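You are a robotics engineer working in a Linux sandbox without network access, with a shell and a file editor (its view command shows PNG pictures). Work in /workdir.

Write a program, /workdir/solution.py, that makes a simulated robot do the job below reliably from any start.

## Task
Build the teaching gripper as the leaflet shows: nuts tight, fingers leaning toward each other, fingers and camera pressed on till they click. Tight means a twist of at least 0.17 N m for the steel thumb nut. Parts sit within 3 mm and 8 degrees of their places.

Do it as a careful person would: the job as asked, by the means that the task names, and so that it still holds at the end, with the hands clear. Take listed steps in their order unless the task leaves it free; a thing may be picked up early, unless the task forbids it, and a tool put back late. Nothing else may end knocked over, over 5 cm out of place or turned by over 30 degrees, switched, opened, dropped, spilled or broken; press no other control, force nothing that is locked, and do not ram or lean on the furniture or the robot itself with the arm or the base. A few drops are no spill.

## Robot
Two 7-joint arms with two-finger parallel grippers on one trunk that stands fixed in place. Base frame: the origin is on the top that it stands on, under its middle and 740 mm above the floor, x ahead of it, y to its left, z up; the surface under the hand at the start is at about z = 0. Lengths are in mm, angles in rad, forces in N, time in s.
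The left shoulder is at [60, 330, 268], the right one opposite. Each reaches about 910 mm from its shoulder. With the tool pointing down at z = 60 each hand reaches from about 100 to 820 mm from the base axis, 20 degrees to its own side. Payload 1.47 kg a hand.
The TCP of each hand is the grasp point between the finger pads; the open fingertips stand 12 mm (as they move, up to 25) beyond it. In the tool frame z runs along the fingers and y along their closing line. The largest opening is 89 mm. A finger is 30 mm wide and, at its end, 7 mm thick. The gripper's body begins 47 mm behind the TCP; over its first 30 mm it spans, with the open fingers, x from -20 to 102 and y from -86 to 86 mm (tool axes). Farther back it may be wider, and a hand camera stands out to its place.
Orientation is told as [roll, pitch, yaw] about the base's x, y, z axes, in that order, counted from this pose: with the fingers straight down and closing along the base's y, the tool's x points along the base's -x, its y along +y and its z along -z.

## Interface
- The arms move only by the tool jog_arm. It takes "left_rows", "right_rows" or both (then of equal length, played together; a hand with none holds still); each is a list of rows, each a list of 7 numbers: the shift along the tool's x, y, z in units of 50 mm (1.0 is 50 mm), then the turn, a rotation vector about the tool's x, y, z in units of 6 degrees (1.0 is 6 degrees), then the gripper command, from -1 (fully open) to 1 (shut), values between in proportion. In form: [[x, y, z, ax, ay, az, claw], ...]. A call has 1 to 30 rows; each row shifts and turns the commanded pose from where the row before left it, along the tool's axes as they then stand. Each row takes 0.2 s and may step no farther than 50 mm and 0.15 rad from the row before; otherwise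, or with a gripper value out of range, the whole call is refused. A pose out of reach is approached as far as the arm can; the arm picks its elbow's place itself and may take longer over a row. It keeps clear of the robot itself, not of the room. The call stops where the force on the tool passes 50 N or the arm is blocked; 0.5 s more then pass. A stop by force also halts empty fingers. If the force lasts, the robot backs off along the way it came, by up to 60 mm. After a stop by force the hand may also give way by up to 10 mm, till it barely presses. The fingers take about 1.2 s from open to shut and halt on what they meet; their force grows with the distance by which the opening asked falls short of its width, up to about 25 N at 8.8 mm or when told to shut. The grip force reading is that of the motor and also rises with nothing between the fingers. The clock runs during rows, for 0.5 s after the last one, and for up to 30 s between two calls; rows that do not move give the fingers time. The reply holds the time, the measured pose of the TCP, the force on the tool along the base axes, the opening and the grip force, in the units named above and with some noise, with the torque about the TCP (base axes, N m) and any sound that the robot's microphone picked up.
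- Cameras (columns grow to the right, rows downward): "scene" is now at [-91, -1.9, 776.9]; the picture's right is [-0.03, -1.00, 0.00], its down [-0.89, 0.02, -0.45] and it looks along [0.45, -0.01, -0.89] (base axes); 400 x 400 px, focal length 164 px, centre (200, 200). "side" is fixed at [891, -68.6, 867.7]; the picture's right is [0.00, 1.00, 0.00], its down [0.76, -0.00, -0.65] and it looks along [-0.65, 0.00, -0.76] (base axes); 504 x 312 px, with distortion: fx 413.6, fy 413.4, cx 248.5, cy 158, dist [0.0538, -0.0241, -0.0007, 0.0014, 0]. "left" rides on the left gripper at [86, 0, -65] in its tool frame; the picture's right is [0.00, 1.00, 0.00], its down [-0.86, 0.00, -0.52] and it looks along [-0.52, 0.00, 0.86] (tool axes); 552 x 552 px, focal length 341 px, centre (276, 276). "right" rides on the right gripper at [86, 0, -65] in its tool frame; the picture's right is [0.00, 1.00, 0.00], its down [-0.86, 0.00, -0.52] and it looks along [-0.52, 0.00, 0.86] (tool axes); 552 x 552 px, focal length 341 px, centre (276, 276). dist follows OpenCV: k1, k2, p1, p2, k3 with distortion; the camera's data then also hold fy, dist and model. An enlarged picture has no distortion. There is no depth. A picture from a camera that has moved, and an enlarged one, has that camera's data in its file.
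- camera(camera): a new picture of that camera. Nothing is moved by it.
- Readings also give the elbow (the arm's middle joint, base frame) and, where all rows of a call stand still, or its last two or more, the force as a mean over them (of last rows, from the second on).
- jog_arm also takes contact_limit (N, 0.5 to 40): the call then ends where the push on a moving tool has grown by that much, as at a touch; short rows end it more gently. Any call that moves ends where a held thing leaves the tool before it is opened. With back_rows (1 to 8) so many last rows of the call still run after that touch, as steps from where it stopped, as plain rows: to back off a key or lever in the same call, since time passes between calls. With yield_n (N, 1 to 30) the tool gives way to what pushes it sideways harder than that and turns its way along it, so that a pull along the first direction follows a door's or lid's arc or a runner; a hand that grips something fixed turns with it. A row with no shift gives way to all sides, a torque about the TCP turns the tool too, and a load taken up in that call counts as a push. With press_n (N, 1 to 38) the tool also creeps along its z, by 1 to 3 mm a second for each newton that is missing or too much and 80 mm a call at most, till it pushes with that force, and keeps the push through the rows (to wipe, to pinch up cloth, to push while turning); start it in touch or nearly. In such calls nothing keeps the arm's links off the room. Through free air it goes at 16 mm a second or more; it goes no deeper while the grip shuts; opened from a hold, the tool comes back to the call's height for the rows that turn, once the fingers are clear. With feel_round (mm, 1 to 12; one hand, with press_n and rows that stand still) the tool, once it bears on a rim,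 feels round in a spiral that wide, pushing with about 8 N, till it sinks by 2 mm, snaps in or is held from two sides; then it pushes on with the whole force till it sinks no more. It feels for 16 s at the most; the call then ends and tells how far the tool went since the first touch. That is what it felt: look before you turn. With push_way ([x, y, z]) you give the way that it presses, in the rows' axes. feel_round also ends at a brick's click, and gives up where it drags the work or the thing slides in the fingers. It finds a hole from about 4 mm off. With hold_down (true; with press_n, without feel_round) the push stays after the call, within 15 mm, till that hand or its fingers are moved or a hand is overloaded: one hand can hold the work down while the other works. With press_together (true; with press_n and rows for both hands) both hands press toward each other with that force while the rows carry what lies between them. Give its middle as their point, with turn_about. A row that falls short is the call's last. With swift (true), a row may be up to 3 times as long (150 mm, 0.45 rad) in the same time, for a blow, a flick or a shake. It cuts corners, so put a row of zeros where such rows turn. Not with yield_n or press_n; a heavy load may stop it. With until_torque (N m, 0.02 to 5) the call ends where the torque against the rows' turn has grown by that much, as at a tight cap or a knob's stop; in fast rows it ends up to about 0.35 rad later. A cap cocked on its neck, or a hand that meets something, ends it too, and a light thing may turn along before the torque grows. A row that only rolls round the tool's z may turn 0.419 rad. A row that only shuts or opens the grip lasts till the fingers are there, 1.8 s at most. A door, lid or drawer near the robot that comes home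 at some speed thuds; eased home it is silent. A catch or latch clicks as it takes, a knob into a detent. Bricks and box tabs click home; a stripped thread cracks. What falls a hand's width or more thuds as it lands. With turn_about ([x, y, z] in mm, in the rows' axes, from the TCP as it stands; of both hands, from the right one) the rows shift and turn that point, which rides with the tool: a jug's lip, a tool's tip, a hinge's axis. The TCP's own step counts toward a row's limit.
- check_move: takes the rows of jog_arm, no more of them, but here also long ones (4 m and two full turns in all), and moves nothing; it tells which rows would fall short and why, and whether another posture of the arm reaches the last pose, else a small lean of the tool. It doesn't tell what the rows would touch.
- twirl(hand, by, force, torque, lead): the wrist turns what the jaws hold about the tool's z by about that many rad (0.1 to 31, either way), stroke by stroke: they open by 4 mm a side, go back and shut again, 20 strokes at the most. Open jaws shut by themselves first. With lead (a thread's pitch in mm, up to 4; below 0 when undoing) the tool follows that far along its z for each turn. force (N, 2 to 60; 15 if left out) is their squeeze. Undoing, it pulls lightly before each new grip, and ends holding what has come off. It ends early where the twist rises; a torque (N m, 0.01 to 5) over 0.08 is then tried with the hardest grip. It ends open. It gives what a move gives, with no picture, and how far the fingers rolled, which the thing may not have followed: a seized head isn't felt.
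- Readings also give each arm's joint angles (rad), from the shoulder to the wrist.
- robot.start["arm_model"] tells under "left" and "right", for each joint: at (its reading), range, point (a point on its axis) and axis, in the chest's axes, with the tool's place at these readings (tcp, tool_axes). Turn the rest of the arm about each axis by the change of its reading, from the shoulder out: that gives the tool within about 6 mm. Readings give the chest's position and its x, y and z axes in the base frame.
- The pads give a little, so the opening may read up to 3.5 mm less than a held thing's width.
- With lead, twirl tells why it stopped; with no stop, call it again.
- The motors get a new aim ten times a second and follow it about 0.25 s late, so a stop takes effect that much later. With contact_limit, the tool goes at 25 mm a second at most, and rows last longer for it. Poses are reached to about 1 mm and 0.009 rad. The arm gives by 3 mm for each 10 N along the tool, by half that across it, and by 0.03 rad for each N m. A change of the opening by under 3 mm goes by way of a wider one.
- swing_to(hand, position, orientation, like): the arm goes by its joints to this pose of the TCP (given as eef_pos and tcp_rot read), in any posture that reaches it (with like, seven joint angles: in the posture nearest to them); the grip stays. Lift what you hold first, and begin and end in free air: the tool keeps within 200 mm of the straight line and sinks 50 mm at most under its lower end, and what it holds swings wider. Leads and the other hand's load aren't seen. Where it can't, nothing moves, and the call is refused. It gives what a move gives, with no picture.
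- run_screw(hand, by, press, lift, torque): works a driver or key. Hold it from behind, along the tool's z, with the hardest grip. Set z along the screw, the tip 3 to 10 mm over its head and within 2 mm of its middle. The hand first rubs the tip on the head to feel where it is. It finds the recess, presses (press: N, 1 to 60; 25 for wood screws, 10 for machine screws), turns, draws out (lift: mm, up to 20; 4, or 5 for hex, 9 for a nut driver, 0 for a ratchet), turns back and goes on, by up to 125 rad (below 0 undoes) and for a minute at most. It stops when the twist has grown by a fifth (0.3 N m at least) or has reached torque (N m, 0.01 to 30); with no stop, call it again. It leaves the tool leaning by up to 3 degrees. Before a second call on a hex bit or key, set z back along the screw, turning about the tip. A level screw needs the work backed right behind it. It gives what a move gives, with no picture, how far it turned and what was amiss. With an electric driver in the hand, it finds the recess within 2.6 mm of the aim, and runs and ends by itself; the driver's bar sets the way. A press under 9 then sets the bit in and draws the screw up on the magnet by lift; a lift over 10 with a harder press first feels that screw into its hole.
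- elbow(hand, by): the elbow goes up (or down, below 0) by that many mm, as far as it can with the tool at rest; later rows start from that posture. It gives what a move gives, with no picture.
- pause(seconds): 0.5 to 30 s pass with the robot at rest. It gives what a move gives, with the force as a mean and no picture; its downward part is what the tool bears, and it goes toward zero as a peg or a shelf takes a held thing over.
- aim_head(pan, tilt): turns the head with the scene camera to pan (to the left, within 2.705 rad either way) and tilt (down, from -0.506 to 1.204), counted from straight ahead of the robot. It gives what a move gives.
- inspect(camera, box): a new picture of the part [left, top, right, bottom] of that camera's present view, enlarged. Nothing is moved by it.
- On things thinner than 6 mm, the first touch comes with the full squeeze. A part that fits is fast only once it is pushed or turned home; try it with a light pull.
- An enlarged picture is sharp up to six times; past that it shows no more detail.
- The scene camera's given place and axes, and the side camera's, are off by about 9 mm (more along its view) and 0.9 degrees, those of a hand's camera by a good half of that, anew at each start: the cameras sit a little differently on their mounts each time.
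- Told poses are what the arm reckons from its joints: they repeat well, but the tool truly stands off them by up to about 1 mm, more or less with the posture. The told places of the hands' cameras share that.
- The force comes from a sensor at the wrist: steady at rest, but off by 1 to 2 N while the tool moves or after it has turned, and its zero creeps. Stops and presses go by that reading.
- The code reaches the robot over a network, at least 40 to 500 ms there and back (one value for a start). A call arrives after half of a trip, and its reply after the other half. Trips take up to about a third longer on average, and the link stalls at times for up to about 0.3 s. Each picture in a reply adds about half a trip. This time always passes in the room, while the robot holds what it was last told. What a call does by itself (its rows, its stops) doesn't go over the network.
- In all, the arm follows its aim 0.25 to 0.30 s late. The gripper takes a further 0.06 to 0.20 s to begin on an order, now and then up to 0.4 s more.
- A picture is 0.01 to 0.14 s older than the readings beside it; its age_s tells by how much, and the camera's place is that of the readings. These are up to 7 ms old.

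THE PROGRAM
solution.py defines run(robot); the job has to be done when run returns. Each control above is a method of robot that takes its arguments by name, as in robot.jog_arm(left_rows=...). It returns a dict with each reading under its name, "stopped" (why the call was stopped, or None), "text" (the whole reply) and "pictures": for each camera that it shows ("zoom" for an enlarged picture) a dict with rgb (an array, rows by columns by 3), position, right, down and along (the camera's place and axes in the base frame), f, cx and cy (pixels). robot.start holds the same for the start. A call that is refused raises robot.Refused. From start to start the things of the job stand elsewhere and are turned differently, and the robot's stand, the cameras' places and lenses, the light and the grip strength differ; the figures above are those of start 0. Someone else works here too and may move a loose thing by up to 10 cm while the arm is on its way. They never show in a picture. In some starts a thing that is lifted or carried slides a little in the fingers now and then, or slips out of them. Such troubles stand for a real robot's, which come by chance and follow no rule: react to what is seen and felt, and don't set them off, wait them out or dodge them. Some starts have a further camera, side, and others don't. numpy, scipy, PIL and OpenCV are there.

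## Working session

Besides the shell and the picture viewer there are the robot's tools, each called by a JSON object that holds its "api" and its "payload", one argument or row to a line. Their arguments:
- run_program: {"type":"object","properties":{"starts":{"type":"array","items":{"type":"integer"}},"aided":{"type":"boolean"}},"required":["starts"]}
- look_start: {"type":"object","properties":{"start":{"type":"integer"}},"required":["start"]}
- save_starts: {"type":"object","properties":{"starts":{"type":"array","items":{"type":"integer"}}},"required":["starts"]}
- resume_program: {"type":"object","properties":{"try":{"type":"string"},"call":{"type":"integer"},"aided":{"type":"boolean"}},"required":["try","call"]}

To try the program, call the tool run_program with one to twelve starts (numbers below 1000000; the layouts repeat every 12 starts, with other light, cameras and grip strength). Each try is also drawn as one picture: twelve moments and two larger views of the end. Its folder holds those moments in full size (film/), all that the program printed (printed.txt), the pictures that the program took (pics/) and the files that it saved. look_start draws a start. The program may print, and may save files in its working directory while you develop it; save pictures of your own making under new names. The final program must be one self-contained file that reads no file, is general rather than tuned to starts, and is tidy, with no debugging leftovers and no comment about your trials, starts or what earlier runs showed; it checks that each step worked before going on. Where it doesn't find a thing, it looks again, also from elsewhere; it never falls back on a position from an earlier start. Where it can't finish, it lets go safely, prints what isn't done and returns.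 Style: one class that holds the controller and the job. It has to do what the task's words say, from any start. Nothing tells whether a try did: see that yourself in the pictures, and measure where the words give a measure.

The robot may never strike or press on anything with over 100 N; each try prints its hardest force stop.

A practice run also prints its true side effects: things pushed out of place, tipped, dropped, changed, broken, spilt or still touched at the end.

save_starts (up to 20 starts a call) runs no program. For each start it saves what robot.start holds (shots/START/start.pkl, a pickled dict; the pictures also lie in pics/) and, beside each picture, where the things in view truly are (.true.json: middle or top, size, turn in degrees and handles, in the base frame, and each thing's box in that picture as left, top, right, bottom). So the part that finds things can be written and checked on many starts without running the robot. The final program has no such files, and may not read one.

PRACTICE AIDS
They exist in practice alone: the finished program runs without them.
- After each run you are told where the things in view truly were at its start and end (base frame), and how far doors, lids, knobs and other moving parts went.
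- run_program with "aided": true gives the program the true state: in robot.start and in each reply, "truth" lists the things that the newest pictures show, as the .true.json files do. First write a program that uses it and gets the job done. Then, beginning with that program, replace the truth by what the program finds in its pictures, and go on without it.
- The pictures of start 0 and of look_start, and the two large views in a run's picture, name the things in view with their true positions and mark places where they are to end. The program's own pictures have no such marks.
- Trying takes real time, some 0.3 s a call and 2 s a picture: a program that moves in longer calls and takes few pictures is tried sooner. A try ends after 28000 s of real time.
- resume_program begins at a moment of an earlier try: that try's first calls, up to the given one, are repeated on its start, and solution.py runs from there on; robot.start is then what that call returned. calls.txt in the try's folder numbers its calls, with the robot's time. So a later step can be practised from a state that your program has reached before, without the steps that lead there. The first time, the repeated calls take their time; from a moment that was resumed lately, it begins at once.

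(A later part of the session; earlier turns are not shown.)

```bash
cd /workdir/dev; cat p6_job.py
```

```text
# ---------------------------------------------------------------- the job

Thing = namedtuple("Thing", "kind pose")

# A step puts a part on a support, at a seat given in the base's frame. entry is how high above the seat
# the part first meets its support, and rest how high above the seat it stops when it is lowered.
# motion is the step that the seat takes for each mm that the racks slide outward.
Step = namedtuple("Step", "name kind support seat entry rest motion", defaults=[0.0, np.zeros(6)])
RACKS = [(1, pose(y=-50), -np.eye(6)[1]), (2, pose(y=50, yaw=np.pi), np.eye(6)[1])]
STEPS = [
    Step("pinion", "pinion", "base", pose(), 12.5, motion=np.eye(6)[5] / PITCH_RADIUS),
    *[Step(f"rack {n}", "rack", "base", T, 12, motion=way) for n, T, way in RACKS],
    *[Step(f"spacer {n}", "spacer", "base", pose(x, y), 30.3) for n, (x, y) in enumerate(STUDS, 1)],
    Step("cover", "cover", "base", pose(z=13), 27),
    *[Step(f"nut {n}", "nut", "base", pose(x, y, 18), 12.3, 6.3) for n, (x, y) in enumerate(STUDS, 1)],
    *[Step(f"finger {n}", "finger", f"rack {n}", T @ pose(z=26), 14.5, motion=way) for n, T, way in RACKS],
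    *[Step(f"tip {n}", "tip", f"finger {n}", T @ pose(0, 13, 76), 18, motion=way) for n, T, way in RACKS],
    Step("camera", "camera", "base", pose(72.1), 8),
]
CLICKING = ("finger", "camera")
SIDES = {"left": 1, "right": -1}


def camera_pose(picture):
    T = pose(*picture["position"])
    T[:3, :3] = Rotation.from_matrix(np.c_[picture["right"], picture["down"], picture["along"]]).as_matrix()
    return T


def body_of(thing):
    return SHAPES[thing.kind], thing.pose


def middle_of(thing):
    return apply(thing.pose, SHAPES[thing.kind].middle)


class Builder:
    """Controls the robot and builds the teaching gripper, with one hand at work at a time."""

    def __init__(self, robot):
        self.robot = robot
        self.state = dict(robot.start)
        chest = pose(*self.state["chest position"])
        chest[:3, :3] = np.transpose(self.state["chest axes"])
        self.arms = {hand: make_arm(self.state["arm_model"][hand], chest) for hand in SIDES}
        self.mounts = {hand: inverse(self.told(hand)) @ camera_pose(self.state["pictures"][hand]) for hand in SIDES}
        self.mounts["scene"] = np.eye(4)
        self.lenses = dict(self.state["pictures"])
        self.hand = "left"
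        self.aim = self.told()
        self.claws = dict.fromkeys(SIDES, -1.0)
        self.furniture = [(POLE, pose())] + [(COLUMN, pose(*arm.points[0, :2])) for arm in self.arms.values()]
        self.bases = {}     # the base's pose as each arm reckons it
        self.built = {}     # the steps whose parts are in their seats, by name
        self.slide = 0.0    # how far the racks stand outward of their places
        self.loose = []
        self.fallen = set()     # the kinds of part that may no longer stand upright
        self.heard = ""
        self.width = 0.0    # the held part's width between the jaws
        self.held = None    # the part in the working hand, in that hand's frame

    # ------------------------------------------------------------ what is where

    def told(self, hand=None):
        hand = hand or self.hand
        roll, pitch, yaw = self.state[f"{hand}_tcp_rot"]
        return pose(*self.state[f"{hand}_eef_pos"], yaw, pitch, roll)

    def opening(self):
        return self.state[f"{self.hand}_opening"]

    def joints(self):
        return np.array(self.state[f"{self.hand}_joint angles"])

    def assembly(self):
        if not self.bases:
            return {}
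        parts = {name: Thing(step.kind, self.seat(step)) for name, step in self.built.items()}
        return {"base": Thing("base", self.bases[self.hand]), **parts}

    def bodies(self, but=None):
        """All that stands about, but for one loose thing or one named part of the assembly."""
        things = [thing for name, thing in self.assembly().items() if name != but]
        return self.furniture + [body_of(thing) for thing in things + self.loose if thing is not but]

    def own_bodies(self):
        T = self.told()
        return hand_bodies(T, self.opening()) + ([(SHAPES[self.held.kind], T @ self.held.pose)] if self.held else [])

    def seat(self, step, slide=None):
        return self.bases[self.hand] @ nudged(step.seat, step.motion * (self.slide if slide is None else slide))

    # ------------------------------------------------------------ moving

    def call(self, control, **arguments):
        reply = getattr(self.robot, control)(**arguments)
        self.state.update(reply)
        self.heard += str(reply.get("heard", ""))
        return reply

    def play(self, rows, control="jog_arm", **options):
        rows = [[*map(float, row), self.claws[self.hand]] for row in rows]
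        return self.call(control, **{f"{self.hand}_rows": rows}, **options)

    def rows_through(self, goals, step=np.inf, turn=np.inf):
        rows, T = [], self.aim
        for goal in goals:
            move = difference(goal, T)
            count = int(max(np.linalg.norm(move[:3]) / step, np.linalg.norm(move[3:]) / turn)) + 1
            for _ in range(count):
                axes = (T @ DOWN)[:3, :3]
                rows.append(np.r_[move[:3] @ axes / 50, move[3:] @ axes / (6 * DEG)] / count)
                T = nudged(T, move / count)
        return rows

    def reaches(self, *goals):
        return f"{self.hand} hand would fall short" not in self.play(self.rows_through(goals), "check_move")

    def jog(self, *goals, step=20.0, **options):
        """Moves the hand in straight lines through the goals; tells whether nothing stopped it."""
        rows = self.rows_through([*goals, goals[-1]], step, 0.145)
        for first in range(0, len(rows), 30):
            if self.play(rows[first:first + 30], **options)["stopped"]:
                self.aim = self.told()
                return False
        self.aim = goals[-1]
        return True

    def settle(self, goal):
        """Brings the hand close to the goal, anew from above, since the joints do not follow very small steps."""
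        self.jog(goal, step=6)
        for _ in range(3):
            error = difference(goal, self.told())
            if np.linalg.norm(error[:2]) < 0.35 or np.linalg.norm(error[:3]) > 4:
                break
            aim = nudged(self.aim, error * [0.7, 0.7, 0, 0, 0, 0.7])
            self.jog(raised(aim, 4), aim, step=4)

    def set_opening(self, opening):
        self.claws[self.hand] = float(np.clip(1 - 2 * opening / WIDEST, -1, 1))
        return self.play(np.zeros((3, 6)))

    def room_along(self, path, points):
        """The least room that the hand and its load leave at these poses."""
        rooms = []
        for T in path:
            near = points[points[:, 2] > T[2, 3] - 150]
            rooms.append(hand_clearance(T, self.opening(), near))
            if self.held:
                load = SHAPES[self.held.kind], T @ self.held.pose
                rooms += [lowest(*load), distance([load], near)]
        return min(rooms)

    def way_up(self, T, posture, height, margin, points):
        """A pose in a clear line from T, at this height and this far from the robot, and its posture."""
        arm, rise = self.arms[self.hand], max(height - T[2, 3], 0)
        for ahead in (0, 30, 60, 100):
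            free = pose(ahead, 0, rise) @ T
            q = best_posture(arm, free, posture)[0]
            line = [pose(ahead * share, 0, rise * share) @ T for share in np.linspace(0, 1, 8)]
            if (q is not None and body_room(arm, q)[0] > margin
                    and self.room_along(line, points) >= min(5, self.room_along([T], points) - 1)):
                return free, q
        return None, None

    def route(self, goal, posture, floor, margin):
        """The lowest clear way, straight in the joints, from above the hand to above the goal; or None."""
        arm, points = self.arms[self.hand], skin_of(self.bodies())
        floor = max(floor, min(self.aim[2, 3], goal[2, 3]))
        for height in np.arange(floor, max(floor + 1, 420), 20):
            start, first = self.way_up(self.aim, self.joints(), height, margin, points)
            end, last = self.way_up(goal, posture, height, margin, points)
            if start is not None and end is not None:
                path = hand_poses(arm, np.linspace(first, last, min(3 + int(14 * np.abs(last - first).max()), 27)))
                if self.room_along(path, points) > 14:
                    return path
        return None

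    def swing(self, goal, posture):
        try:
            reply = self.call("swing_to", hand=self.hand, position=goal[:3, 3].tolist(), like=posture.tolist(),
                              orientation=Rotation.from_matrix(goal[:3, :3]).as_euler("xyz").tolist())
        except self.robot.Refused:
            return False
        self.aim = self.told() if reply["stopped"] else goal
        return not reply["stopped"]

    def is_at(self, goal, within=4.0):
        return np.linalg.norm(difference(goal, self.told()) * np.repeat([1, 60], 3)) < within

    def travel(self, goal, toward=None):
        """Takes the hand over all obstacles to the goal, in a posture that suits the pose it goes toward next."""
        arm, toward = self.arms[self.hand], goal if toward is None else toward
        posture, self.aim = best_posture(arm, toward)[0], self.told()
        far = np.linalg.norm(goal[:2, 3] - self.aim[:2, 3]) > 70
        for floor, margin, by_swing in ((125 * far, 15, False), (200, 45, False), (340, 45, True)):
            path = None if posture is None else self.route(goal, posture, floor, margin)
            if path is not None and by_swing:
                swung = self.reaches(path[0]) and self.jog(path[0]) and self.swing(path[-1], posture)
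                path = path[-1:] if swung else None
            if path is not None and self.reaches(*path, goal, toward):
                self.jog(path[0], *path, path[-1], goal, step=35)
                self.aim = self.told()
                if self.is_at(goal, 8):
                    return True
                break
        if not self.lost_load():
            arm.barred.append(toward)
        return False

    def park(self):
        shoulder, side = self.arms[self.hand].points[0], SIDES[self.hand]
        rest = pose(shoulder[0] + 110, shoulder[1] + 330 * side, 330, 130 * DEG * side)
        return np.linalg.norm(rest[:3, 3] - self.aim[:3, 3]) < 20 or self.travel(rest)

    def use(self, hand):
        if hand != self.hand:
            self.park()
            self.hand = hand
            self.aim = self.told()

    # ------------------------------------------------------------ looking

    def look(self, camera=None, at=None, size=0.0):
        """A view from the head's or the working hand's camera: all of it, or a field of this size about a point."""
        camera = camera or self.hand
        lens = self.lenses[camera]
        T = (camera_pose(lens) if camera == "scene" else self.told()) @ self.mounts[camera]
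        hand = [] if camera == "scene" else self.own_bodies()
        if at is None:
            return make_view(self.robot.camera(camera=camera)["pictures"][camera], T, hand)
        local, side = apply(inverse(T), at), len(lens["rgb"])
        width = int(np.clip(size * lens["f"] / local[2], side / 6, side))
        corner = np.array([lens["cx"], lens["cy"]]) + lens["f"] * local[:2] / local[2] - width / 2
        left, top = (int(value) for value in np.clip(corner, 0, side - width))
        reply = self.robot.inspect(camera=camera, box=[left, top, left + width, top + width])
        return make_view(reply["pictures"]["zoom"], T, hand)

    def looking_at(self, point, reach, yaw, pitch):
        """The hand's pose that has the point this far before its camera, clear above the jaws in the picture."""
        T = pose(yaw=yaw, pitch=pitch)
        T[:3, 3] = point - apply(T @ self.mounts[self.hand], reach * unit(np.array([0, -0.18, 1])))
        return T

    def find_base(self):
        """The head camera's view that shows the base, and the base's fit in it."""
        for x, y in ((450, 30), (300, 0), (350, 250), (350, -250)):
            view = self.look("scene", np.array([x, y, 50]), 780)
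            poses = [pose(x - 60, y, PLATE_HEIGHT, a * DEG) for a in range(-180, 180, 4)]
            fit = best_fit("base", view, poses, 110, [20, 20, 20, 0.005, 0.005, 0.1])
            if fit.score > 0.6:
                return view, fit
        return None, None

    def find_leaflet(self, view):
        poses = [pose(x, y, 0, a * DEG) for a in range(-24, 25, 3) for x in range(400, 601, 66)
                 for y in range(-240, 241, 80)]
        rough = best_fit("leaflet", view, poses, 30, [30, 30, 2, 0.001, 0.005, 0.1]).pose
        fits = [fit_pose(SHAPES["leaflet"], rough @ pose(x, yaw=a * DEG), [view], [30, 30, 2, 0.001, 0.005, 0.1], 3)
                for x in (-12, -6, 0, 6) for a in (-1, 0, 1)]
        return max(fits, key=lambda fit: fit.score)

    def calibrate(self):
        """Measures the working hand's camera mount and the base's pose; gives the views used, or None."""
        hand, sightings, shots = self.hand, [], []
        rough = pose(*self.bases[hand][:2, 3], PLATE_HEIGHT, yaw_of(self.bases[hand]))
        solve = functools.partial(fit_mount, sightings, self.mounts[hand], [6, 0.012], rough, [50, 50, 1, 0.002, 0.002, 1])
        for yaw, pitch in ((200, 21), (110, 0), (20, 21), (65, 30), (155, 10), (245, 10)):
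            if len(shots) == 3:
                break
            if not self.travel(self.looking_at(self.bases[hand][:3, 3], 240, SIDES[hand] * yaw * DEG, pitch * DEG)):
                continue
            view = self.look()
            poses = [self.bases[hand] @ pose(z=z, yaw=a * DEG) for a in range(-4, 5, 2) for z in range(-12, 13, 6)]
            fit = best_fit("base", view, poses, 70, [10, 10, 10, 0.03, 0.03, 0.05])
            if fit.score > 0.62:
                sightings.append(sighting(self.told(), view, fit, [0.2, 0.0015], True))
                shots.append((self.told(), view))
                self.mounts[hand], self.bases[hand] = solve()
        if len(shots) < 2:
            return None
        for T, view in shots:
            view = view._replace(camera=T @ self.mounts[hand], hand=view.hand[1:])
            fit = fit_pose(jaws_shape(round(self.opening(), 1)), T, [view], [1, 1, 1.5, 0.003, 0.003, 0.003], 1.5)
            if fit.score > 0.5:
                sightings.append(sighting(T, view, fit, [0.1, 0.003], False))
        self.mounts[hand], self.bases[hand] = solve()
        return [view._replace(camera=T @ self.mounts[hand]) for T, view in shots]

    def prepare(self):
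        """Clears the head's view, finds the base and the leaflet, measures the cameras and finds the parts."""
        self.use("right")
        self.park()
        self.call("aim_head", pan=0.0, tilt=1.1)
        self.lenses["scene"] = self.robot.camera(camera="scene")["pictures"]["scene"]
        view, fit = self.find_base()
< truncated lines 298-436 >
...[self.seat(step)], bodies, 14)
        limit, up = plan.cost if plan else 24, thing.pose[2, 2]
        detours = [(4.5, [pose(*-SHAPES[thing.kind].middle[:2])]),
                   (8, [T for T in ways_to_lie(thing.kind) if T[2, 2] > up + 0.3]),
                   (8 - 3.5 * up, [T for T in ways_to_lie(thing.kind) if abs(T[2, 2] - up) <= 0.3])]
        for (extra, stances), (hand, arm) in itertools.product(detours, arms.items()):
            if stances and limit > extra + 2:
                spot = self.free_spot(thing, hand)
                goals = [T for stance in stances for T in handy_poses(arm, thing.kind, spot, stance, bodies)]
                detour = plan_move({hand: arm}, *thing, goals, bodies, limit - extra)
                if detour:
                    plan, limit = detour, detour.cost + extra
        return plan, plan is direct

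    def fetch(self, step, attempt):
        """Picks up a part for this step; gives the plan by which it is held, or None if it must be tried again."""
        things = sorted((thing for thing in self.loose if thing.kind == step.kind), key=self.urgency, reverse=True)
        thing = things[attempt % len(things)]
        plan, _ = self.plan(thing, step, SIDES)
        self.use(plan.hand if plan else "left" if middle_of(thing)[1] > 0 else "right")
        if not self.face(thing, 200 + radius_of(SHAPES[thing.kind]), plan.pick if plan else None):
            self.arms[self.hand].barred.extend([plan.pick] if plan else [])
            return None
        wide, was = self.look(), middle_of(thing)
        self.review(wide, thing)
        found = self.nearest(step.kind, was, 40)
        thing = self.examine(found or thing) if step.kind in self.fallen else found
        if thing is None:
            if self.missing(step.kind) > 0:
                self.search(step.kind, was)
            return None
        plan, direct = self.plan(thing, step, [self.hand])
        if plan is None or not self.pick(thing, plan, wide):
            return None
        if direct:
            return plan
        self.set_down(plan.place @ inverse(plan.pick) @ thing.pose)
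        return None

    def urgency(self, thing):
        """What lies on the assembly is taken first, and then what has most room round it."""
        return lowest(*body_of(thing)) + distance([body_of(thing)], skin_of(self.bodies(but=thing)))

    def pick(self, thing, plan, wide):
        shape, bodies, grasp = SHAPES[thing.kind], self.bodies(but=thing), plan.grasp
        in_hand = inverse(plan.pick) @ thing.pose
        back = pose(z=max(55, apply(in_hand, shape.corners)[:, 2].max() + 45))
        if abs(self.opening() - grasp.opening) > 1:
            self.set_opening(grasp.opening)
        if not self.travel(plan.pick @ back, plan.pick):
            return False
        close = self.look(at=middle_of(thing), size=2 * radius_of(shape) + 50)
        check = fit_pose(shape, thing.pose, [close], RESTING, 2, bodies)
        if check.seen > 0.4 and check.score < PARTS[thing.kind].score - 0.15:
            return False
        stance = fit_pose(shape, thing.pose, [close, wide], RESTING, 1, bodies).pose
        if not PARTS[thing.kind].symmetry:
            stance = stance @ pose(yaw=yaw_of(inverse(stance) @ thing.pose))
        goal = stance @ inverse(in_hand)
        if self.jog(goal @ pose(z=back[2, 3] - 15)):
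            self.jog(goal, step=5, contact_limit=8)
        if not self.is_at(goal, 3):
            self.arms[self.hand].barred.append(goal)
            self.jog(goal @ back)
            return False
        self.set_opening(0)
        x, _, z = (inverse(self.told()) @ stance - in_hand)[:3, 3]
        self.held, self.width = Thing(thing.kind, pose(x, 0, z) @ in_hand), grasp.width
        if self.lost_load() or self.opening() > grasp.width + 3:
            self.let_go()
            return False
        self.loose = self.others(thing)
        if thing.kind == "cover" and abs(stance[2, 3] - 16) < 3 and tilt_of(stance) < 0.03:
            self.furniture.append((SHAPES["stand"], stance))
        shift, lift = way_out((shape, stance), goal, grasp.width, skin_of(bodies, stance[:3, 3], 130))
        free = pose(*(shift + 2 * UP)) @ goal
        if not shift.any() or self.jog(raised(goal, 2), free, step=5):
            self.jog(free, pose(*lift) @ free, step=12)
        return self.still_holds()

    def lost_load(self):
        return self.held is not None and self.opening() < self.width - 4

    def still_holds(self):
        """Tells whether the part is still between the jaws, and looks for it at once if it is not."""
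        self.play(np.zeros((2, 6)))
        if not self.lost_load():
            return True
        kind, (x, y, _) = self.held.kind, self.told()[:3, 3]
        self.let_go()
        self.fallen.add(kind)
        self.search(kind, (x, y, 0))
        return False

    def let_go(self):
        self.held = None
        self.set_opening(max(self.opening(), self.width + 8))
        self.jog(self.aim @ pose(z=75), step=15)

    def set_down(self, stance):
        """Puts the held part on the table in about this pose."""
        goal = stance @ inverse(self.held.pose)
        arrived = self.travel(raised(goal, 40), goal)
        if not self.still_holds():
            return
        self.measure_held()
        goal = stance @ inverse(self.held.pose)
        if arrived and self.fits_at(goal):
            self.jog(raised(goal, 15))
        height = lowest(SHAPES[self.held.kind], self.aim @ self.held.pose)
        self.jog(raised(self.aim, -height - 4), step=2, contact_limit=3)
        self.loose.append(Thing(self.held.kind, self.told() @ self.held.pose))
        self.fallen.add(self.held.kind)
        self.let_go()

    def fits_at(self, goal):
        return hand_clearance(goal, self.width, skin_of(self.bodies())) > -1 and self.reaches(goal)

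    # ------------------------------------------------------------ fitting parts

    def measure_held(self):
        """Measures how the part sits in the jaws, in a frame that has their faces and the vertical as its plane."""
        (kind, expected), T = self.held, self.told()
        shape, level = SHAPES[kind], pose(pitch=np.arctan2(-T[2, 0], T[2, 2]))
        view = self.look(at=apply(T @ expected, shape.middle), size=2 * radius_of(shape) + 24)
        view = view._replace(camera=level @ self.mounts[self.hand], hand=hand_bodies(level, self.opening()))
        fit = held_fit(kind, level @ expected, apply(level, pinch_point(shape, expected, self.width)), view)
        self.held = Thing(kind, inverse(level) @ fit.pose)

    def sight(self, step, view=None, height=0.0):
        """The fit of a step's part in its seat. Of a part that moves with the racks, it tells how far they slid."""
        shape, others = SHAPES[step.kind], self.bodies(but=step.name)
        view = view or self.look(at=apply(self.seat(step), shape.middle), size=2 * radius_of(shape) + 60)
        slides = range(-18, 19, 3) if step.motion[1] else (-2.6, 0, 2.6) if step.motion.any() else (0,)
        fit = max((fit_pose(shape, raised(self.seat(step, slide), height), [view], [1, 1.5, 0.5, 0.004, 0.004, 0.05],
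                            1.5, others) for slide in slides), key=evidence)
        if fit.score < PARTS[step.kind].score - 0.1 or fit.count < 25:
            return None
        if step.motion.any():
            off = difference(inverse(self.bases[self.hand]) @ fit.pose, step.seat)
            self.slide = off @ step.motion / (step.motion @ step.motion)
        return fit

    def measure_seat(self, step):
        """The pose of the step's seat as the working hand sees it from where it stands."""
        on_base = step.support == "base"
        view = self.look(at=self.seat(step)[:3, 3], size=max(110, 3 * radius_of(SHAPES[step.kind])) if on_base else 80)
        if step.motion.any() and self.built:
            self.sight(self.built.get(step.support) or list(self.built.values())[-1], view)
        support = self.assembly()[step.support]
        spread = [0.5, 0.5, 0.5, 0.002, 0.002, 0.002] if on_base else [0.8, 1, 0.4, 0.005, 0.005, 0.01]
        fit = fit_pose(*body_of(support), [view], spread, 1.5, self.bodies(but=step.support))
        return fit.pose @ inverse(support.pose) @ self.seat(step) if fit.score > 0.3 else self.seat(step)

    def place(self, step, plan):
        """Brings the held part over its seat, lines it up by sight, fits it and sees that it stays there."""
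        turn = min(symmetries(step.kind), key=lambda S: np.linalg.norm(
            difference(self.seat(step) @ S @ inverse(self.held.pose), plan.place)[3:]))
        above = raised(plan.place, step.entry + 22)
        for _ in range(3 * self.travel(above, plan.place)):
            if not self.still_holds():
                return False
            seat = self.measure_seat(step)
            self.measure_held()
            goal = seat @ turn @ inverse(self.held.pose)
            if not self.fits_at(raised(goal, step.rest)):
                break
            self.settle(raised(goal, step.entry + 3))
            if self.insert(step, goal):
                self.release(step, goal)
                return self.confirm(step, step.rest)
            self.jog(raised(self.aim, above[2, 3] - self.aim[2, 3]), step=5)
        if self.still_holds():
            spot = self.free_spot(Thing(step.kind, self.seat(step)), self.hand)
            self.set_down(pose(*spot, 0, yaw_of(self.seat(step) @ turn)) @ pose(*-SHAPES[step.kind].middle[:2]))
        return False

    def insert(self, step, goal):
        """Lowers the held part into its seat, feeling round where it bears on a rim; tells whether it is home."""
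        def home():
            return self.told()[2, 3] - goal[2, 3] < step.rest + 2.2

        self.heard = ""
        self.jog(raised(self.aim, -step.entry - 7), step=2, contact_limit=5)
        for _ in range(2):
            if home() or self.lost_load():
                break
            down = -UP @ (self.aim @ DOWN)[:3, :3]
            self.play(np.zeros((5, 6)), press_n=10, feel_round=3, push_way=down.tolist())
            self.aim = self.told()
        if step.kind not in CLICKING:
            return home() and not self.lost_load()
        for force in (10, 18, 28):
            if "snap" not in self.heard and not self.lost_load():
                self.jog(raised(self.aim, -force / 2), step=1, contact_limit=force)
        return "snap" in self.heard

    def release(self, step, goal):
        """Lets go of a seated part, after sliding it back to its place if it moves with the racks."""
        way = self.bases[self.hand][:3, :3] @ step.motion[:3]
        off = self.slide + (self.told() - goal)[:3, 3] @ way
        if way.any() and abs(off) > 0.9:
            self.jog(pose(*(0.3 * UP - off * way)) @ self.aim, step=2, contact_limit=12)
        self.let_go()

    def confirm(self, step, height):
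        """Checks by sight, from several sides if need be, that a step's part stands this high above its seat."""
        thing, views = Thing(step.kind, raised(self.seat(step), height)), []
        self.built.pop(step.name, None)
        while len(views) < 3 and (not views or self.face(thing, 200, unlike=views)):
            views.append(self.look(at=middle_of(thing), size=2 * radius_of(SHAPES[step.kind]) + 60))
            if self.sight(step, views[-1], height):
                self.built[step.name] = step
                return True
        self.fallen.add(step.kind)
        self.search(step.kind, middle_of(thing))
        return False

    def reach_round(self, T, opening):
        """Lowers the open jaws round a built part, to this pose."""
        self.set_opening(opening)
        if self.travel(raised(T, 45), T):
            self.settle(raised(T, 25))
            self.jog(raised(self.aim, -25), step=4, contact_limit=6)
        return self.is_at(T, 3)

    def tighten(self, step):
        """Screws down the nut that stands on its stud; tells whether it is down and took the torque."""
        arm, width, height = self.arms[self.hand], GRIPS["nut"][0].width, step.rest
        for torque in (0.25, 0.22, 0.2):
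            middle = apply(self.seat(step), [0, 0, height + 5 + fingertip(width)])
            grip = min((pose(*middle, yaw * DEG) for yaw in range(0, 360, 30)), key=lambda T: twirling_cost(arm, T))
            stopped, rolled = not self.reach_round(grip, width + 11), 0.0
            for _ in range(4):
                if not stopped:
                    reply = self.call("twirl", hand=self.hand, by=31, torque=torque, lead=THREAD_LEAD)
                    stopped, rolled = reply["stopped"], rolled + reply.get("fingers rolled", 0.0)
            self.aim = self.told()
            self.let_go()
            if "torque asked for" in str(stopped):
                return self.confirm(step, 0)
            arm.barred.append(grip)
            height = max(height - THREAD_LEAD * rolled / (2 * np.pi), 0)
        return False

    def centre_fingers(self):
        """Checks that both fingers stand at their places, and moves them there by closing the jaws on a tip."""
        off = []
        for step in [step for step in STEPS if step.kind == "tip"] * 3:
            grips = [self.seat(step, 0) @ pose(z=10 + fingertip(17), yaw=yaw) for yaw in (0, np.pi)]
            grip = min(grips, key=lambda T: best_posture(self.arms[self.hand], T)[1]
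                       - hand_clearance(T, 40, skin_of(self.furniture)))
            seen = self.travel(raised(grip, 70), grip) and self.sight(step)
            off.append(abs(self.slide) if seen else np.inf)
            if len(off) > 1 and max(off[-2:]) < 1.3:
                break
            if seen and off[-1] >= 1.3 and len(off) < 5:
                if self.reach_round(grip, 27 + 2 * off[-1]):
                    self.set_opening(15)
                self.width = 17
                self.let_go()
        return max(off[-2:]) < 2.5

    def do_step(self, step):
        for arm in self.arms.values():
            arm.barred.clear()
        for attempt in range(14):
            if not any(thing.kind == step.kind for thing in self.loose) and not self.search(step.kind):
                if step.kind in self.fallen:
                    break
                self.fallen.add(step.kind)
                continue
            plan = self.fetch(step, attempt // 4)
            if plan and self.place(step, plan):
                return step.kind != "nut" or self.tighten(step)
        return False

    def build(self):
        """Does the steps in their order, as far as they succeed; gives the names of what is not done."""
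        steps = list(STEPS)
        if self.prepare():
            while steps and self.do_step(steps[0]):
                steps.pop(0)
        undone = [step.name for step in steps] or ([] if self.centre_fingers() else ["centring the fingers"])
        self.park()
        return undone


def run(robot):
    undone = Builder(robot).build()
    print("Not done: " + ", ".join(undone) if undone else "The gripper is built.")
```

```bash
cd /workdir/dev; sed -n 296,440p p6_job.py
```

```text
        self.lenses["scene"] = self.robot.camera(camera="scene")["pictures"]["scene"]
        view, fit = self.find_base()
        if fit is None:
            return False
        self.bases = dict.fromkeys(SIDES, pose(*fit.pose[:2, 3], PLATE_HEIGHT, yaw_of(fit.pose)))
        self.furniture.append((SHAPES["leaflet"], self.find_leaflet(view).pose))
        shots = []
        for hand in ("right", "left"):
            self.use(hand)
            taken = self.calibrate()
            if taken is None:
                return False
            shots += taken
            if hand == "right":
                self.mounts["scene"] = fit_mount([sighting(view.camera, view, fit, [1, 0.002], True)], np.eye(4),
                                                 [12, 0.016], self.bases[hand], np.repeat([0.1, 0.001], 3))[0]
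                view = view._replace(camera=view.camera @ self.mounts["scene"])
                self.furniture[-1] = SHAPES["leaflet"], self.find_leaflet(view).pose
                self.survey()
        for view in shots[::2]:
            self.review(view)
        return True

    def survey(self):
        """Looks over the whole table with the head camera."""
        self.park()
        for x, y in itertools.product((190, 430), (260, 0, -260)):
            self.review(self.look("scene", np.array([x, y, 0]), 380))

    def review(self, view, doubted=None):
        """Brings the loose things up to date with a view: moves, drops and adds them.

        A doubted thing has to be found afresh.
        """
        fixed = self.furniture + [body_of(thing) for thing in self.assembly().values()]
        shoulders = [(SHOULDER, pose(*arm.points[0, :2])) for arm in self.arms.values()]
        kept, eye = [], view.camera[:3, 3]
        for thing in self.others(doubted):
            fit = fit_pose(*body_of(thing), [view], RESTING, 3, self.bodies(but=thing))
            plain = (fit.seen > 0.7 and unit(eye - middle_of(thing))[2] > STEEP
                     and share_hidden(body_of(thing), eye, shoulders) < 0.1)
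            if not plain:
                kept.append(thing)
            elif convincing(thing.kind, fit):
                kept.append(Thing(thing.kind, fit.pose))
        self.loose = kept
        stances = {kind: all_stances(kind) if kind in self.fallen and self.missing(kind) > 0 else upright_stances(kind)
                   for kind in {step.kind for step in STEPS if step.name not in self.built}}
        for kind, fit in find_parts(view, stances, fixed + list(map(body_of, kept))):
            points = apply(fit.pose, SHAPES[kind].skin)
            self.loose = [thing for thing in self.loose if distance([body_of(thing)], points) > -3]
            self.loose.append(Thing(kind, fit.pose))

    def others(self, thing):
        return [other for other in self.loose if other is not thing]

    def missing(self, kind):
        """How many parts of this kind are neither built in nor known to lie about."""
        return (sum(step.kind == kind and step.name not in self.built for step in STEPS)
                - sum(thing.kind == kind for thing in self.loose))

    def nearest(self, kind, point, reach=np.inf):
        things = [thing for thing in self.loose if thing.kind == kind and np.linalg.norm(middle_of(thing) - point) < reach]
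        return min(things, key=lambda thing: np.linalg.norm(middle_of(thing) - point), default=None)

    def face(self, thing, reach, toward=None, unlike=()):
        """Takes the hand's camera to where it sees a thing well, from another side than the given views."""
        arm, bodies, middle = self.arms[self.hand], self.bodies(but=thing), middle_of(thing)
        points = skin_of(bodies, middle, 300)
        wanted, yaw = (self.joints(), 0) if toward is None else (best_posture(arm, toward)[0], yaw_of(toward))
        poses = [self.looking_at(middle, reach, yaw + turn * DEG, pitch * DEG)
                 for turn in range(0, 360, 30) for pitch in (-35, -20, -8, 5, 20)]
        options = []
        for T in poses + [toward @ pose(z=z) for z in (130, 80) if toward is not None]:
            eye, (q, cost) = apply(T, self.mounts[self.hand][:3, 3]), best_posture(arm, T)
            if q is not None and hand_clearance(T, self.opening(), points) > 15:
                alike = max((unit(view.camera[:3, 3] - middle) @ unit(eye - middle) for view in unlike), default=0)
                cost += 15 * share_hidden(body_of(thing), eye, bodies) + 8 * max(alike, 0.4) ** 2
                options.append((cost + 0.5 * np.abs(q - wanted).max() + 1.2 * tilt_of(T), T))
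        return any(self.travel(T) for _, T in sorted(options, key=lambda option: option[0])[:8:2])

    def look_about(self, kind, point):
        """Looks round a point from two sides for one more part of this kind, however it lies there."""
        missing, views = self.missing(kind), []
        while len(views) < 2 and self.face(Thing("spacer", pose(*point)), 290, unlike=views):
            views.append(self.look())
            self.review(views[-1])
            if self.missing(kind) < missing:
                return True
        fit = len(views) == 2 and kind in self.fallen and find_tumbled(kind, views, self.bodies(), point)
        if fit:
            self.loose.append(Thing(kind, fit.pose))
        return bool(fit)

    def examine(self, thing):
        """Measures from three sides how a fallen thing lies; gives it anew, or None if it is not there."""
        views = []
        while len(views) < 3 and (not views or self.face(thing, 170 + radius_of(SHAPES[thing.kind]), unlike=views)):
            views.append(self.look(at=middle_of(thing), size=2 * radius_of(SHAPES[thing.kind]) + 40))
        self.loose = self.others(thing)
        fit = any_way_up(*thing, views, self.bodies())
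        if fit.score < PARTS[thing.kind].score - 0.08:
            return None
        self.loose.append(Thing(thing.kind, fit.pose))
        return self.loose[-1]

    def search(self, kind, near=None):
        """Looks for a missing part where it was last, from the head, and then at one place after another."""
        missing = self.missing(kind)
        if near is not None and self.look_about(kind, near):
            return True
        self.survey()
        x, y = self.bases[self.hand][:2, 3]
        for hand, side in SIDES.items():
            for point in ((x + 40, y + 50 * side, 70), (190, 350 * side, 0), (210, 140 * side, 0),
                          (430, 270 * side, 0), (330, 490 * side, 0)):
                if self.missing(kind) < missing:
                    return True
                self.use(hand)
                self.look_about(kind, point)
        return self.missing(kind) < missing

    # ------------------------------------------------------------ taking parts

    def free_spot(self, thing, hand):
        """The nearest place on the table with room all round for this thing and the hand."""
        points = thinned(skin_of(self.bodies(but=thing))[:, :2], 8)
        spots = np.array(list(itertools.product(range(150, 481, 15), range(-480, 481, 15))), float)
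        reach = np.linalg.norm(spots - self.arms[hand].points[0, :2], axis=1)
        spots = spots[(reach > 290) & (reach < 560)]
        room = np.array([np.linalg.norm(points - spot, axis=1).min() for spot in spots])
        shortage = np.maximum(radius_of(SHAPES[thing.kind]) + 55 - room, 0)
        return spots[(np.linalg.norm(spots - middle_of(thing)[:2], axis=1) + 12 * shortage).argmin()]

    def plan(self, thing, step, hands):
        """How to take a thing to its seat, or first to a free spot; and whether it goes to its seat.

        At the free spot it is stood up, or tipped part of the way up, or only laid down so that it can be.
        """
        bodies, arms = self.bodies(but=thing), {hand: self.arms[hand] for hand in hands}
        plan = direct = plan_move(arms, *thing, [self.seat(step)], bodies, 14)
        limit, up = plan.cost if plan else 24, thing.pose[2, 2]
        detours = [(4.5, [pose(*-SHAPES[thing.kind].middle[:2])]),
                   (8, [T for T in ways_to_lie(thing.kind) if T[2, 2] > up + 0.3]),
                   (8 - 3.5 * up, [T for T in ways_to_lie(thing.kind) if abs(T[2, 2] - up) <= 0.3])]
```

```bash
cd /workdir/dev; cat p1_geo.py p2_shapes.py
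```

```text
import functools
import itertools
from collections import namedtuple

import cv2
import numpy as np
from scipy.optimize import least_squares
from scipy.spatial import ConvexHull
from scipy.spatial.transform import Rotation

DEG = np.pi / 180
UP = np.array([0.0, 0.0, 1.0])


# ---------------------------------------------------------------- poses (4 x 4 matrices, mm)

def pose(x=0.0, y=0.0, z=0.0, yaw=0.0, pitch=0.0, roll=0.0):
    T = np.eye(4)
    T[:3, :3] = Rotation.from_euler("xyz", [roll, pitch, yaw]).as_matrix()
    T[:3, 3] = x, y, z
    return T


def inverse(T):
    out = np.eye(4)
    out[:3, :3] = T[:3, :3].T
    out[:3, 3] = -T[:3, :3].T @ T[:3, 3]
    return out


def apply(T, points):
    return np.asarray(points, float) @ T[:3, :3].T + T[:3, 3]


def nudged(T, step):
    """T shifted by step[:3] and turned about its own origin by the rotation vector step[3:]."""
    out = T.copy()
    out[:3, :3] = Rotation.from_rotvec(step[3:]).as_matrix() @ T[:3, :3]
    out[:3, 3] += step[:3]
    return out


def difference(A, B):
    """The step that nudges B onto A."""
    return np.r_[A[:3, 3] - B[:3, 3], Rotation.from_matrix(A[:3, :3] @ B[:3, :3].T).as_rotvec()]


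def raised(T, by):
    return pose(z=by) @ T


def yaw_of(T):
    return np.arctan2(T[1, 0], T[0, 0])


def tilt_of(T):
    return np.arccos(np.clip(T[2, 2], -1, 1))


def wrapped(angle, period=2 * np.pi):
    return (angle + period / 2) % period - period / 2


def unit(v):
    return v / np.maximum(np.linalg.norm(v, axis=-1, keepdims=True), 1e-9)


# ---------------------------------------------------------------- shapes

Solid = namedtuple("Solid", "corners radius")
Shape = namedtuple("Shape", "planes corners middle skin points tangents faces radii sharp")


def box(x0, x1, y0, y1, z0, z1, radius=0.0):
    spans = [(min(a, b) + radius, max(a, b) - radius) for a, b in ((x0, x1), (y0, y1), (z0, z1))]
    return Solid(np.array(list(itertools.product(*spans)), float), radius)


def loft(*outlines):
    return Solid(np.vstack(outlines), 0.0)


def rectangle(half_x, half_y, z, x=0.0, y=0.0):
    return np.array([[x + i * half_x, y + j * half_y, z] for i, j in ((1, 1), (-1, 1), (-1, -1), (1, -1))], float)


def circle(radius, z, x=0.0, y=0.0, count=32):
    a = np.arange(count) * 2 * np.pi / count
    return np.c_[x + radius * np.cos(a), y + radius * np.sin(a), np.full(count, float(z))]


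def moved(solid, T):
    return Solid(apply(T, solid.corners), solid.radius)


def thinned(points, spacing):
    return points[np.unique(np.round(points / spacing), axis=0, return_index=True)[1]]


def face_points(solid, sides, spacing):
    """Points spread over the faces of a convex solid."""
    low, high = solid.corners.min(0) - solid.radius, solid.corners.max(0) + solid.radius
    grid = np.stack(np.meshgrid(*[np.linspace(a, b, 2 + int((b - a) / spacing)) for a, b in zip(low, high)]), -1)
    grid = grid.reshape(-1, 3)
    depths = grid @ sides[:, :3].T + sides[:, 3]
    depth = depths.max(1)
    return (grid - depth[:, None] * sides[depths.argmax(1), :3])[(depth < 0.01) & (depth > -0.8 * spacing)]


def make_shape(solids, marks=(), spacing=1.0):
    """A union of convex solids, with sample points along its edges and over its skin.

    A mark is a closed outline on a face, such as a hole's rim, with that face's normal.
    """
    planes, edges, faces = [], [], []
    for number, solid in enumerate(solids):
        hull = ConvexHull(solid.corners)
        planes.append(np.unique(hull.equations.round(5) + 0.0, axis=0) - [0, 0, 0, solid.radius])
        faces.append(face_points(solid, planes[-1], 3 * spacing))
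        normals = hull.equations[:, :3]
        for face, k in itertools.product(range(len(normals)), range(3)):
            other = hull.neighbors[face, k]
            if face < other and normals[face] @ normals[other] < 0.9999:
                a, b = solid.corners[np.delete(hull.simplices[face], k)]
                edges.append((a, b, normals[face], normals[other], solid.radius, number))
    rows = []
    for outline, normal in marks:
        edges += [(a, b, normal, normal, 0.0, -1) for a, b in zip(outline, np.roll(outline, 1, axis=0))]
    for a, b, first, second, radius, number in edges:
        count = max(1, round(np.linalg.norm(b - a) / spacing))
        sharp = number < 0 or first @ second < np.cos(25 * DEG)
        rest = np.r_[unit(b - a), first, second, radius, sharp, number]
        rows += [np.r_[a + (b - a) * (i + 0.5) / count, rest] for i in range(count)]
    rows = np.array(rows)
    skin = rows[:, :3] + rows[:, 12:13] * unit(rows[:, 6:9] + rows[:, 9:12])
    free = np.ones(len(rows), bool)
    for number, sides in enumerate(planes):
        inside = (skin @ sides[:, :3].T + sides[:, 3]).max(1) < 0.05 + 0.4 * rows[:, 12]
        free &= ~inside | (rows[:, 14] == number) | (rows[:, 14] < 0)
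    rows = rows[free]
    corners = np.vstack([solid.corners for solid in solids])
    return Shape(planes, corners[ConvexHull(corners).vertices], (corners.min(0) + corners.max(0)) / 2,
                 thinned(np.vstack([skin[free]] + faces), 2 * spacing), rows[:, :3], rows[:, 3:6],
                 rows[:, 6:12].reshape(-1, 2, 3), rows[:, 12], rows[:, 13] > 0)


def radius_of(shape):
    return np.linalg.norm(shape.corners - shape.middle, axis=1).max()


# The parts' frames are those of the built gripper: z up from the part's foot, y along the plate,
# x toward the camera's tab.

TOOTH_ANGLE = 2 * np.pi / 14
PITCH_RADIUS = 17.5
STUDS = [(27, -93), (-27, -93), (27, 93), (-27, 93)]
PLATE_HEIGHT = 45.0
THREAD_LEAD = 1.0


def tenon(half_x, half_y, z0, z1, x=0.0, y=0.0):
    return loft(rectangle(half_x, half_y, z0, x, y), rectangle(half_x, half_y, z1 - 1.5, x, y),
                rectangle(half_x - 1, half_y - 1, z1, x, y))


def tooth(root, crest, root_width, crest_width, height):
    levels = ((0, 0.45), (1.5, 1), (height - 1.5, 1), (height, 0.45))
    return loft([[x, side * width * share, z] for z, share in levels for side in (1, -1)
                 for x, width in ((root, root_width), (crest, crest_width))])


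def drum(radius, z0, z1, count=48):
    return loft(circle(radius, z0, count=count), circle(radius, z1, count=count))


def base_shape():
    rails = [box(-39.3, -34.7, -78.9, 51.8, 0, 7, 0.5), box(-34.7, -21.3, 45.8, 51.8, 0, 7, 0.5),
             box(-14.35, -8.7, 24.4, 73.8, 0, 7, 0.5), box(-14.35, 34.7, 73.8, 78.9, 0, 7, 0.5)]
    studs = [loft(circle(3, 0, x, y, 20), circle(3, 28.7, x, y, 20), circle(2, 30.3, x, y, 20)) for x, y in STUDS]
    axle = loft(circle(4, 0, count=20), circle(4, 11, count=20), circle(3, 12.5, count=20))
    return make_shape([box(-40, 40, -106, 106, -14.8, 0, 1.5), box(37, 85, -16, 16, -11.8, 0, 0.8),
                       tenon(4, 6, 0, 8, x=72.1), axle, drum(32, -35.5, -14.8), drum(54.2, -PLATE_HEIGHT, -35.5, 96)]
                      + rails + [moved(rail, pose(yaw=np.pi)) for rail in rails] + studs, spacing=1.5)


def pinion_shape():
    teeth = [moved(tooth(14, 19.9, 2.4, 0.83, 12), pose(yaw=i * TOOTH_ANGLE)) for i in range(14)]
    return make_shape([drum(14.4, 0, 12, 56)] + teeth, [(circle(4.6, 12), UP), (circle(4.6, 0), -UP)])


def rack_shape():
    teeth = [moved(tooth(-20.7, -15.1, 2.8, 0.75, 11.7), pose(y=50 + (i - 4.5) * TOOTH_ANGLE * PITCH_RADIUS))
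             for i in range(9)]
    return make_shape([box(-34, -20.7, -8, 80, 0, 11.7, 0.4), box(-20.7, 8, -8, 8, 0, 11.7, 0.4),
                       box(-8, 8, -8, 8, 11, 25, 0.4), tenon(6, 6, 25, 40)] + teeth)


def cover_shape():
    holes = [(circle(4, z, x, y), side) for x, y in STUDS for z, side in ((5, UP), (0, -UP))]
    slots = [(rectangle(10, 25, z, 0, y), side) for y in (50, -50) for z, side in ((5, UP), (0, -UP))]
    return make_shape([box(-40, 40, -106, 106, 0, 5)], holes + slots, spacing=1.5)


def leaflet_shape():
    sheet = pose(z=4, pitch=0.5)
    frames = [(apply(sheet, [[-0.5, 201, z], [-0.5, -201, z], [-0.5, -201, z + 87], [-0.5, 201, z + 87]]),
               -sheet[:3, 0]) for z in (8, 183)]
    return make_shape([moved(box(0, 2, -210, 210, 0, 297), sheet)], frames, spacing=4)


SHAPES = {
    "base": base_shape(),
    "pinion": pinion_shape(),
    "rack": rack_shape(),
    "spacer": make_shape([drum(8, 0, 13)], [(circle(3.6, 13), UP), (circle(3.6, 0), -UP)]),
    "cover": cover_shape(),
    "nut": make_shape([drum(8, 0, 4), drum(12.05, 4, 16)], [(circle(3.6, 16), UP), (circle(3.6, 0), -UP)]),
    "finger": make_shape([box(-11, 11, -12, 12, 0, 19.8, 0.6), tenon(7, 4, 50, 68, y=13),
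                          loft(rectangle(10, 11, 19.8), rectangle(10, 7, 50, y=13))]),
    "tip": make_shape([box(-11.5, 11.5, -8.5, 8.5, 0, 24, 0.8)], [(rectangle(7.3, 4.3, 0), -UP)]),
    "camera": make_shape([box(-12, 12, -21, 21, 0, 22, 0.8), drum(7.6, 22, 30.1, 32)],
                         [(circle(6, 30.1), UP), (rectangle(4.3, 6.3, 0), -UP)]),
    "stand": make_shape([box(-40, 40, y - 6, y + 6, -16, 0) for y in (80, -80)] + [box(-6, 6, -74, 74, -16, -8)],
                        spacing=2),
    "leaflet": leaflet_shape(),
}


# symmetry: the turn about z that leaves the part as it is; turn_step: how finely its turn is searched;
# score: the share of its edges that must show; colour: ranges of log brightness, redness and blueness.
Part = namedtuple("Part", "symmetry turn_step score colour")
PARTS = {
    "pinion": Part(TOOTH_ANGLE, 7 * DEG, 0.45, [(-0.9, 0.5), (-0.2, 0.2), (-0.7, 0.1)]),
    "rack": Part(2 * np.pi, 4 * DEG, 0.5, [(-0.7, 0.5), (-0.3, 0.0), (0.08, 0.5)]),
    "spacer": Part(0.0, 1.0, 0.62, [(-1.2, 0.1), (-0.45, 0.0), (0.32, 0.9)]),
    "cover": Part(np.pi, 2 * DEG, 0.6, [(-0.8, 0.2), (0.12, 0.6), (-1.2, 0.1)]),
    "nut": Part(0.0, 1.0, 0.6, [(-0.8, 0.7), (-0.35, 0.05), (0.0, 0.55)]),
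    "finger": Part(2 * np.pi, 10 * DEG, 0.6, [(-0.9, 0.1), (-0.3, 0.02), (0.12, 0.55)]),
    "tip": Part(np.pi, 12 * DEG, 0.68, [(-2.6, -0.35), (-0.25, 0.1), (-0.05, 0.45)]),
    "camera": Part(np.pi, 9 * DEG, 0.65, [(-2.6, -0.3), (-0.25, 0.1), (-0.05, 0.45)]),
}


def symmetries(kind):
    step = PARTS[kind].symmetry or 15 * DEG
    return np.array([pose(yaw=a) for a in np.arange(0, 2 * np.pi - 1e-3, step)])


def upright_stances(kind):
    part = PARTS[kind]
    return np.array([pose(z=z, yaw=a) for a in np.arange(0, part.symmetry + 1e-3, part.turn_step)
                     for z in ((0, 16) if kind == "cover" else (0,))])


@functools.lru_cache(maxsize=None)
def ways_to_lie(kind):
    """The poses, other than upright, in which a part can rest on a level plane with its middle over the origin."""
    shape = SHAPES[kind]
    sides, centre = ConvexHull(shape.corners).equations, shape.skin.mean(0)
    heights = -(sides[:, :3] @ centre + sides[:, 3])
    taken, ways = [-UP] + [UP] * (kind in ("pinion", "spacer", "cover")), []
    for side, height in sorted(zip(sides, heights), key=lambda pair: pair[1]):
        stable = (sides[:, :3] @ (centre + height * side[:3]) + sides[:, 3]).max() < 0.05 and height < 25
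        if stable and (symmetries(kind)[:, :3, :3] @ side[:3] @ np.transpose(taken)).max() < np.cos(9 * DEG):
            T = pose(z=shape.radii.max() - side[3])
            T[:3, :3] = Rotation.align_vectors([-UP], [side[:3]])[0].as_matrix()
            taken.append(side[:3])
            ways.append(pose(*-apply(T, shape.middle)[:2]) @ T)
    return ways


def all_stances(kind):
    turns = np.arange(0, 2 * np.pi, min(PARTS[kind].turn_step, 12 * DEG))
    return np.array([*upright_stances(kind), *[pose(yaw=a) @ T for T in ways_to_lie(kind) for a in turns]])


# ---------------------------------------------------------------- the robot's own shapes

DOWN = np.diag([-1.0, 1.0, -1.0, 1.0])
WIDEST = 88.8


def fingertip(opening):
    """How far the fingertips stand beyond the TCP; the jaws swing on links of 55 mm."""
    return np.sqrt(55 ** 2 - (opening / 2 - 9) ** 2) - 29.6


def rounded_plate(half_x, y0, y1, z0, z1, radius):
    middle, half_z = (z0 + z1) / 2, (z1 - z0) / 2
    return loft([[i * (half_x - radius + radius * np.cos(a)), y, middle + k * (half_z - radius + radius * np.sin(a))]
                 for i in (1, -1) for k in (1, -1) for a in np.linspace(0, np.pi / 2, 5) for y in (y0, y1)])


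def hand_shape(solids, spacing):
    """A shape given in the tool's axes, in the hand's frame: that frame is upright when the fingers point down."""
    return make_shape([moved(solid, DOWN) for solid in solids], spacing=spacing)


@functools.lru_cache(maxsize=None)
def jaws_shape(opening):
    jaw = [rounded_plate(15, 0.27, 2.12, -38.9, -1.5, 2), rounded_plate(16, 2.12, 7.07, -41.5, -1.35, 3),
           box(-8.5, 8.5, 6, 13.7, -45, -14.5)]
    return hand_shape([moved(solid, pose(yaw=side) @ pose(0, opening / 2, fingertip(opening)))
                       for solid in jaw for side in (0, np.pi)], 1.0)


@functools.lru_cache(maxsize=None)
def links_shape(opening):
    """The jaws' links, the gripper's body and the wrist."""
    y, z = opening / 2, fingertip(opening)
    inner = [(y + 3, z - 40), (y + 17, z - 40), (y + 19, z - 47), (28, -78), (12, -78)]
    outer = [(y + 13, z - 38), (y + 34, z - 57), (y + 42, z - 74), (62, -98), (28, -98)]
    links = [loft([[i * half, side * a, b] for i in (1, -1) for a, b in outline])
             for outline, half in ((inner, 16.5), (outer, 12)) for side in (1, -1)]
    body = loft(rectangle(21, 52, -47), rectangle(24, 58, -77), rectangle(40, 58, -110), rectangle(40, 42, -150))
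    return hand_shape(links + [body, drum(46, -240, -150, 12), drum(62, -385, -240, 12)], 3.0)


def hand_bodies(T, opening):
    return [(jaws_shape(round(opening)), T), (links_shape(round(opening)), T)]


HAND_CAMERA = hand_shape([loft(rectangle(24, 26, -44, x=86), rectangle(30, 26, -90, x=92),
                               rectangle(20, 20, -160, x=45))], 4.0)
COLUMN = make_shape([drum(65, 0, 12, 24), drum(56, 12, 170, 16), drum(70, 170, 340, 16)], spacing=3)
SHOULDER = make_shape([drum(125, 190, 345, 16)], spacing=6)
POLE = make_shape([drum(52, 0, 60, 16), box(-40, 30, -30, 30, 60, 600)], spacing=4)
```

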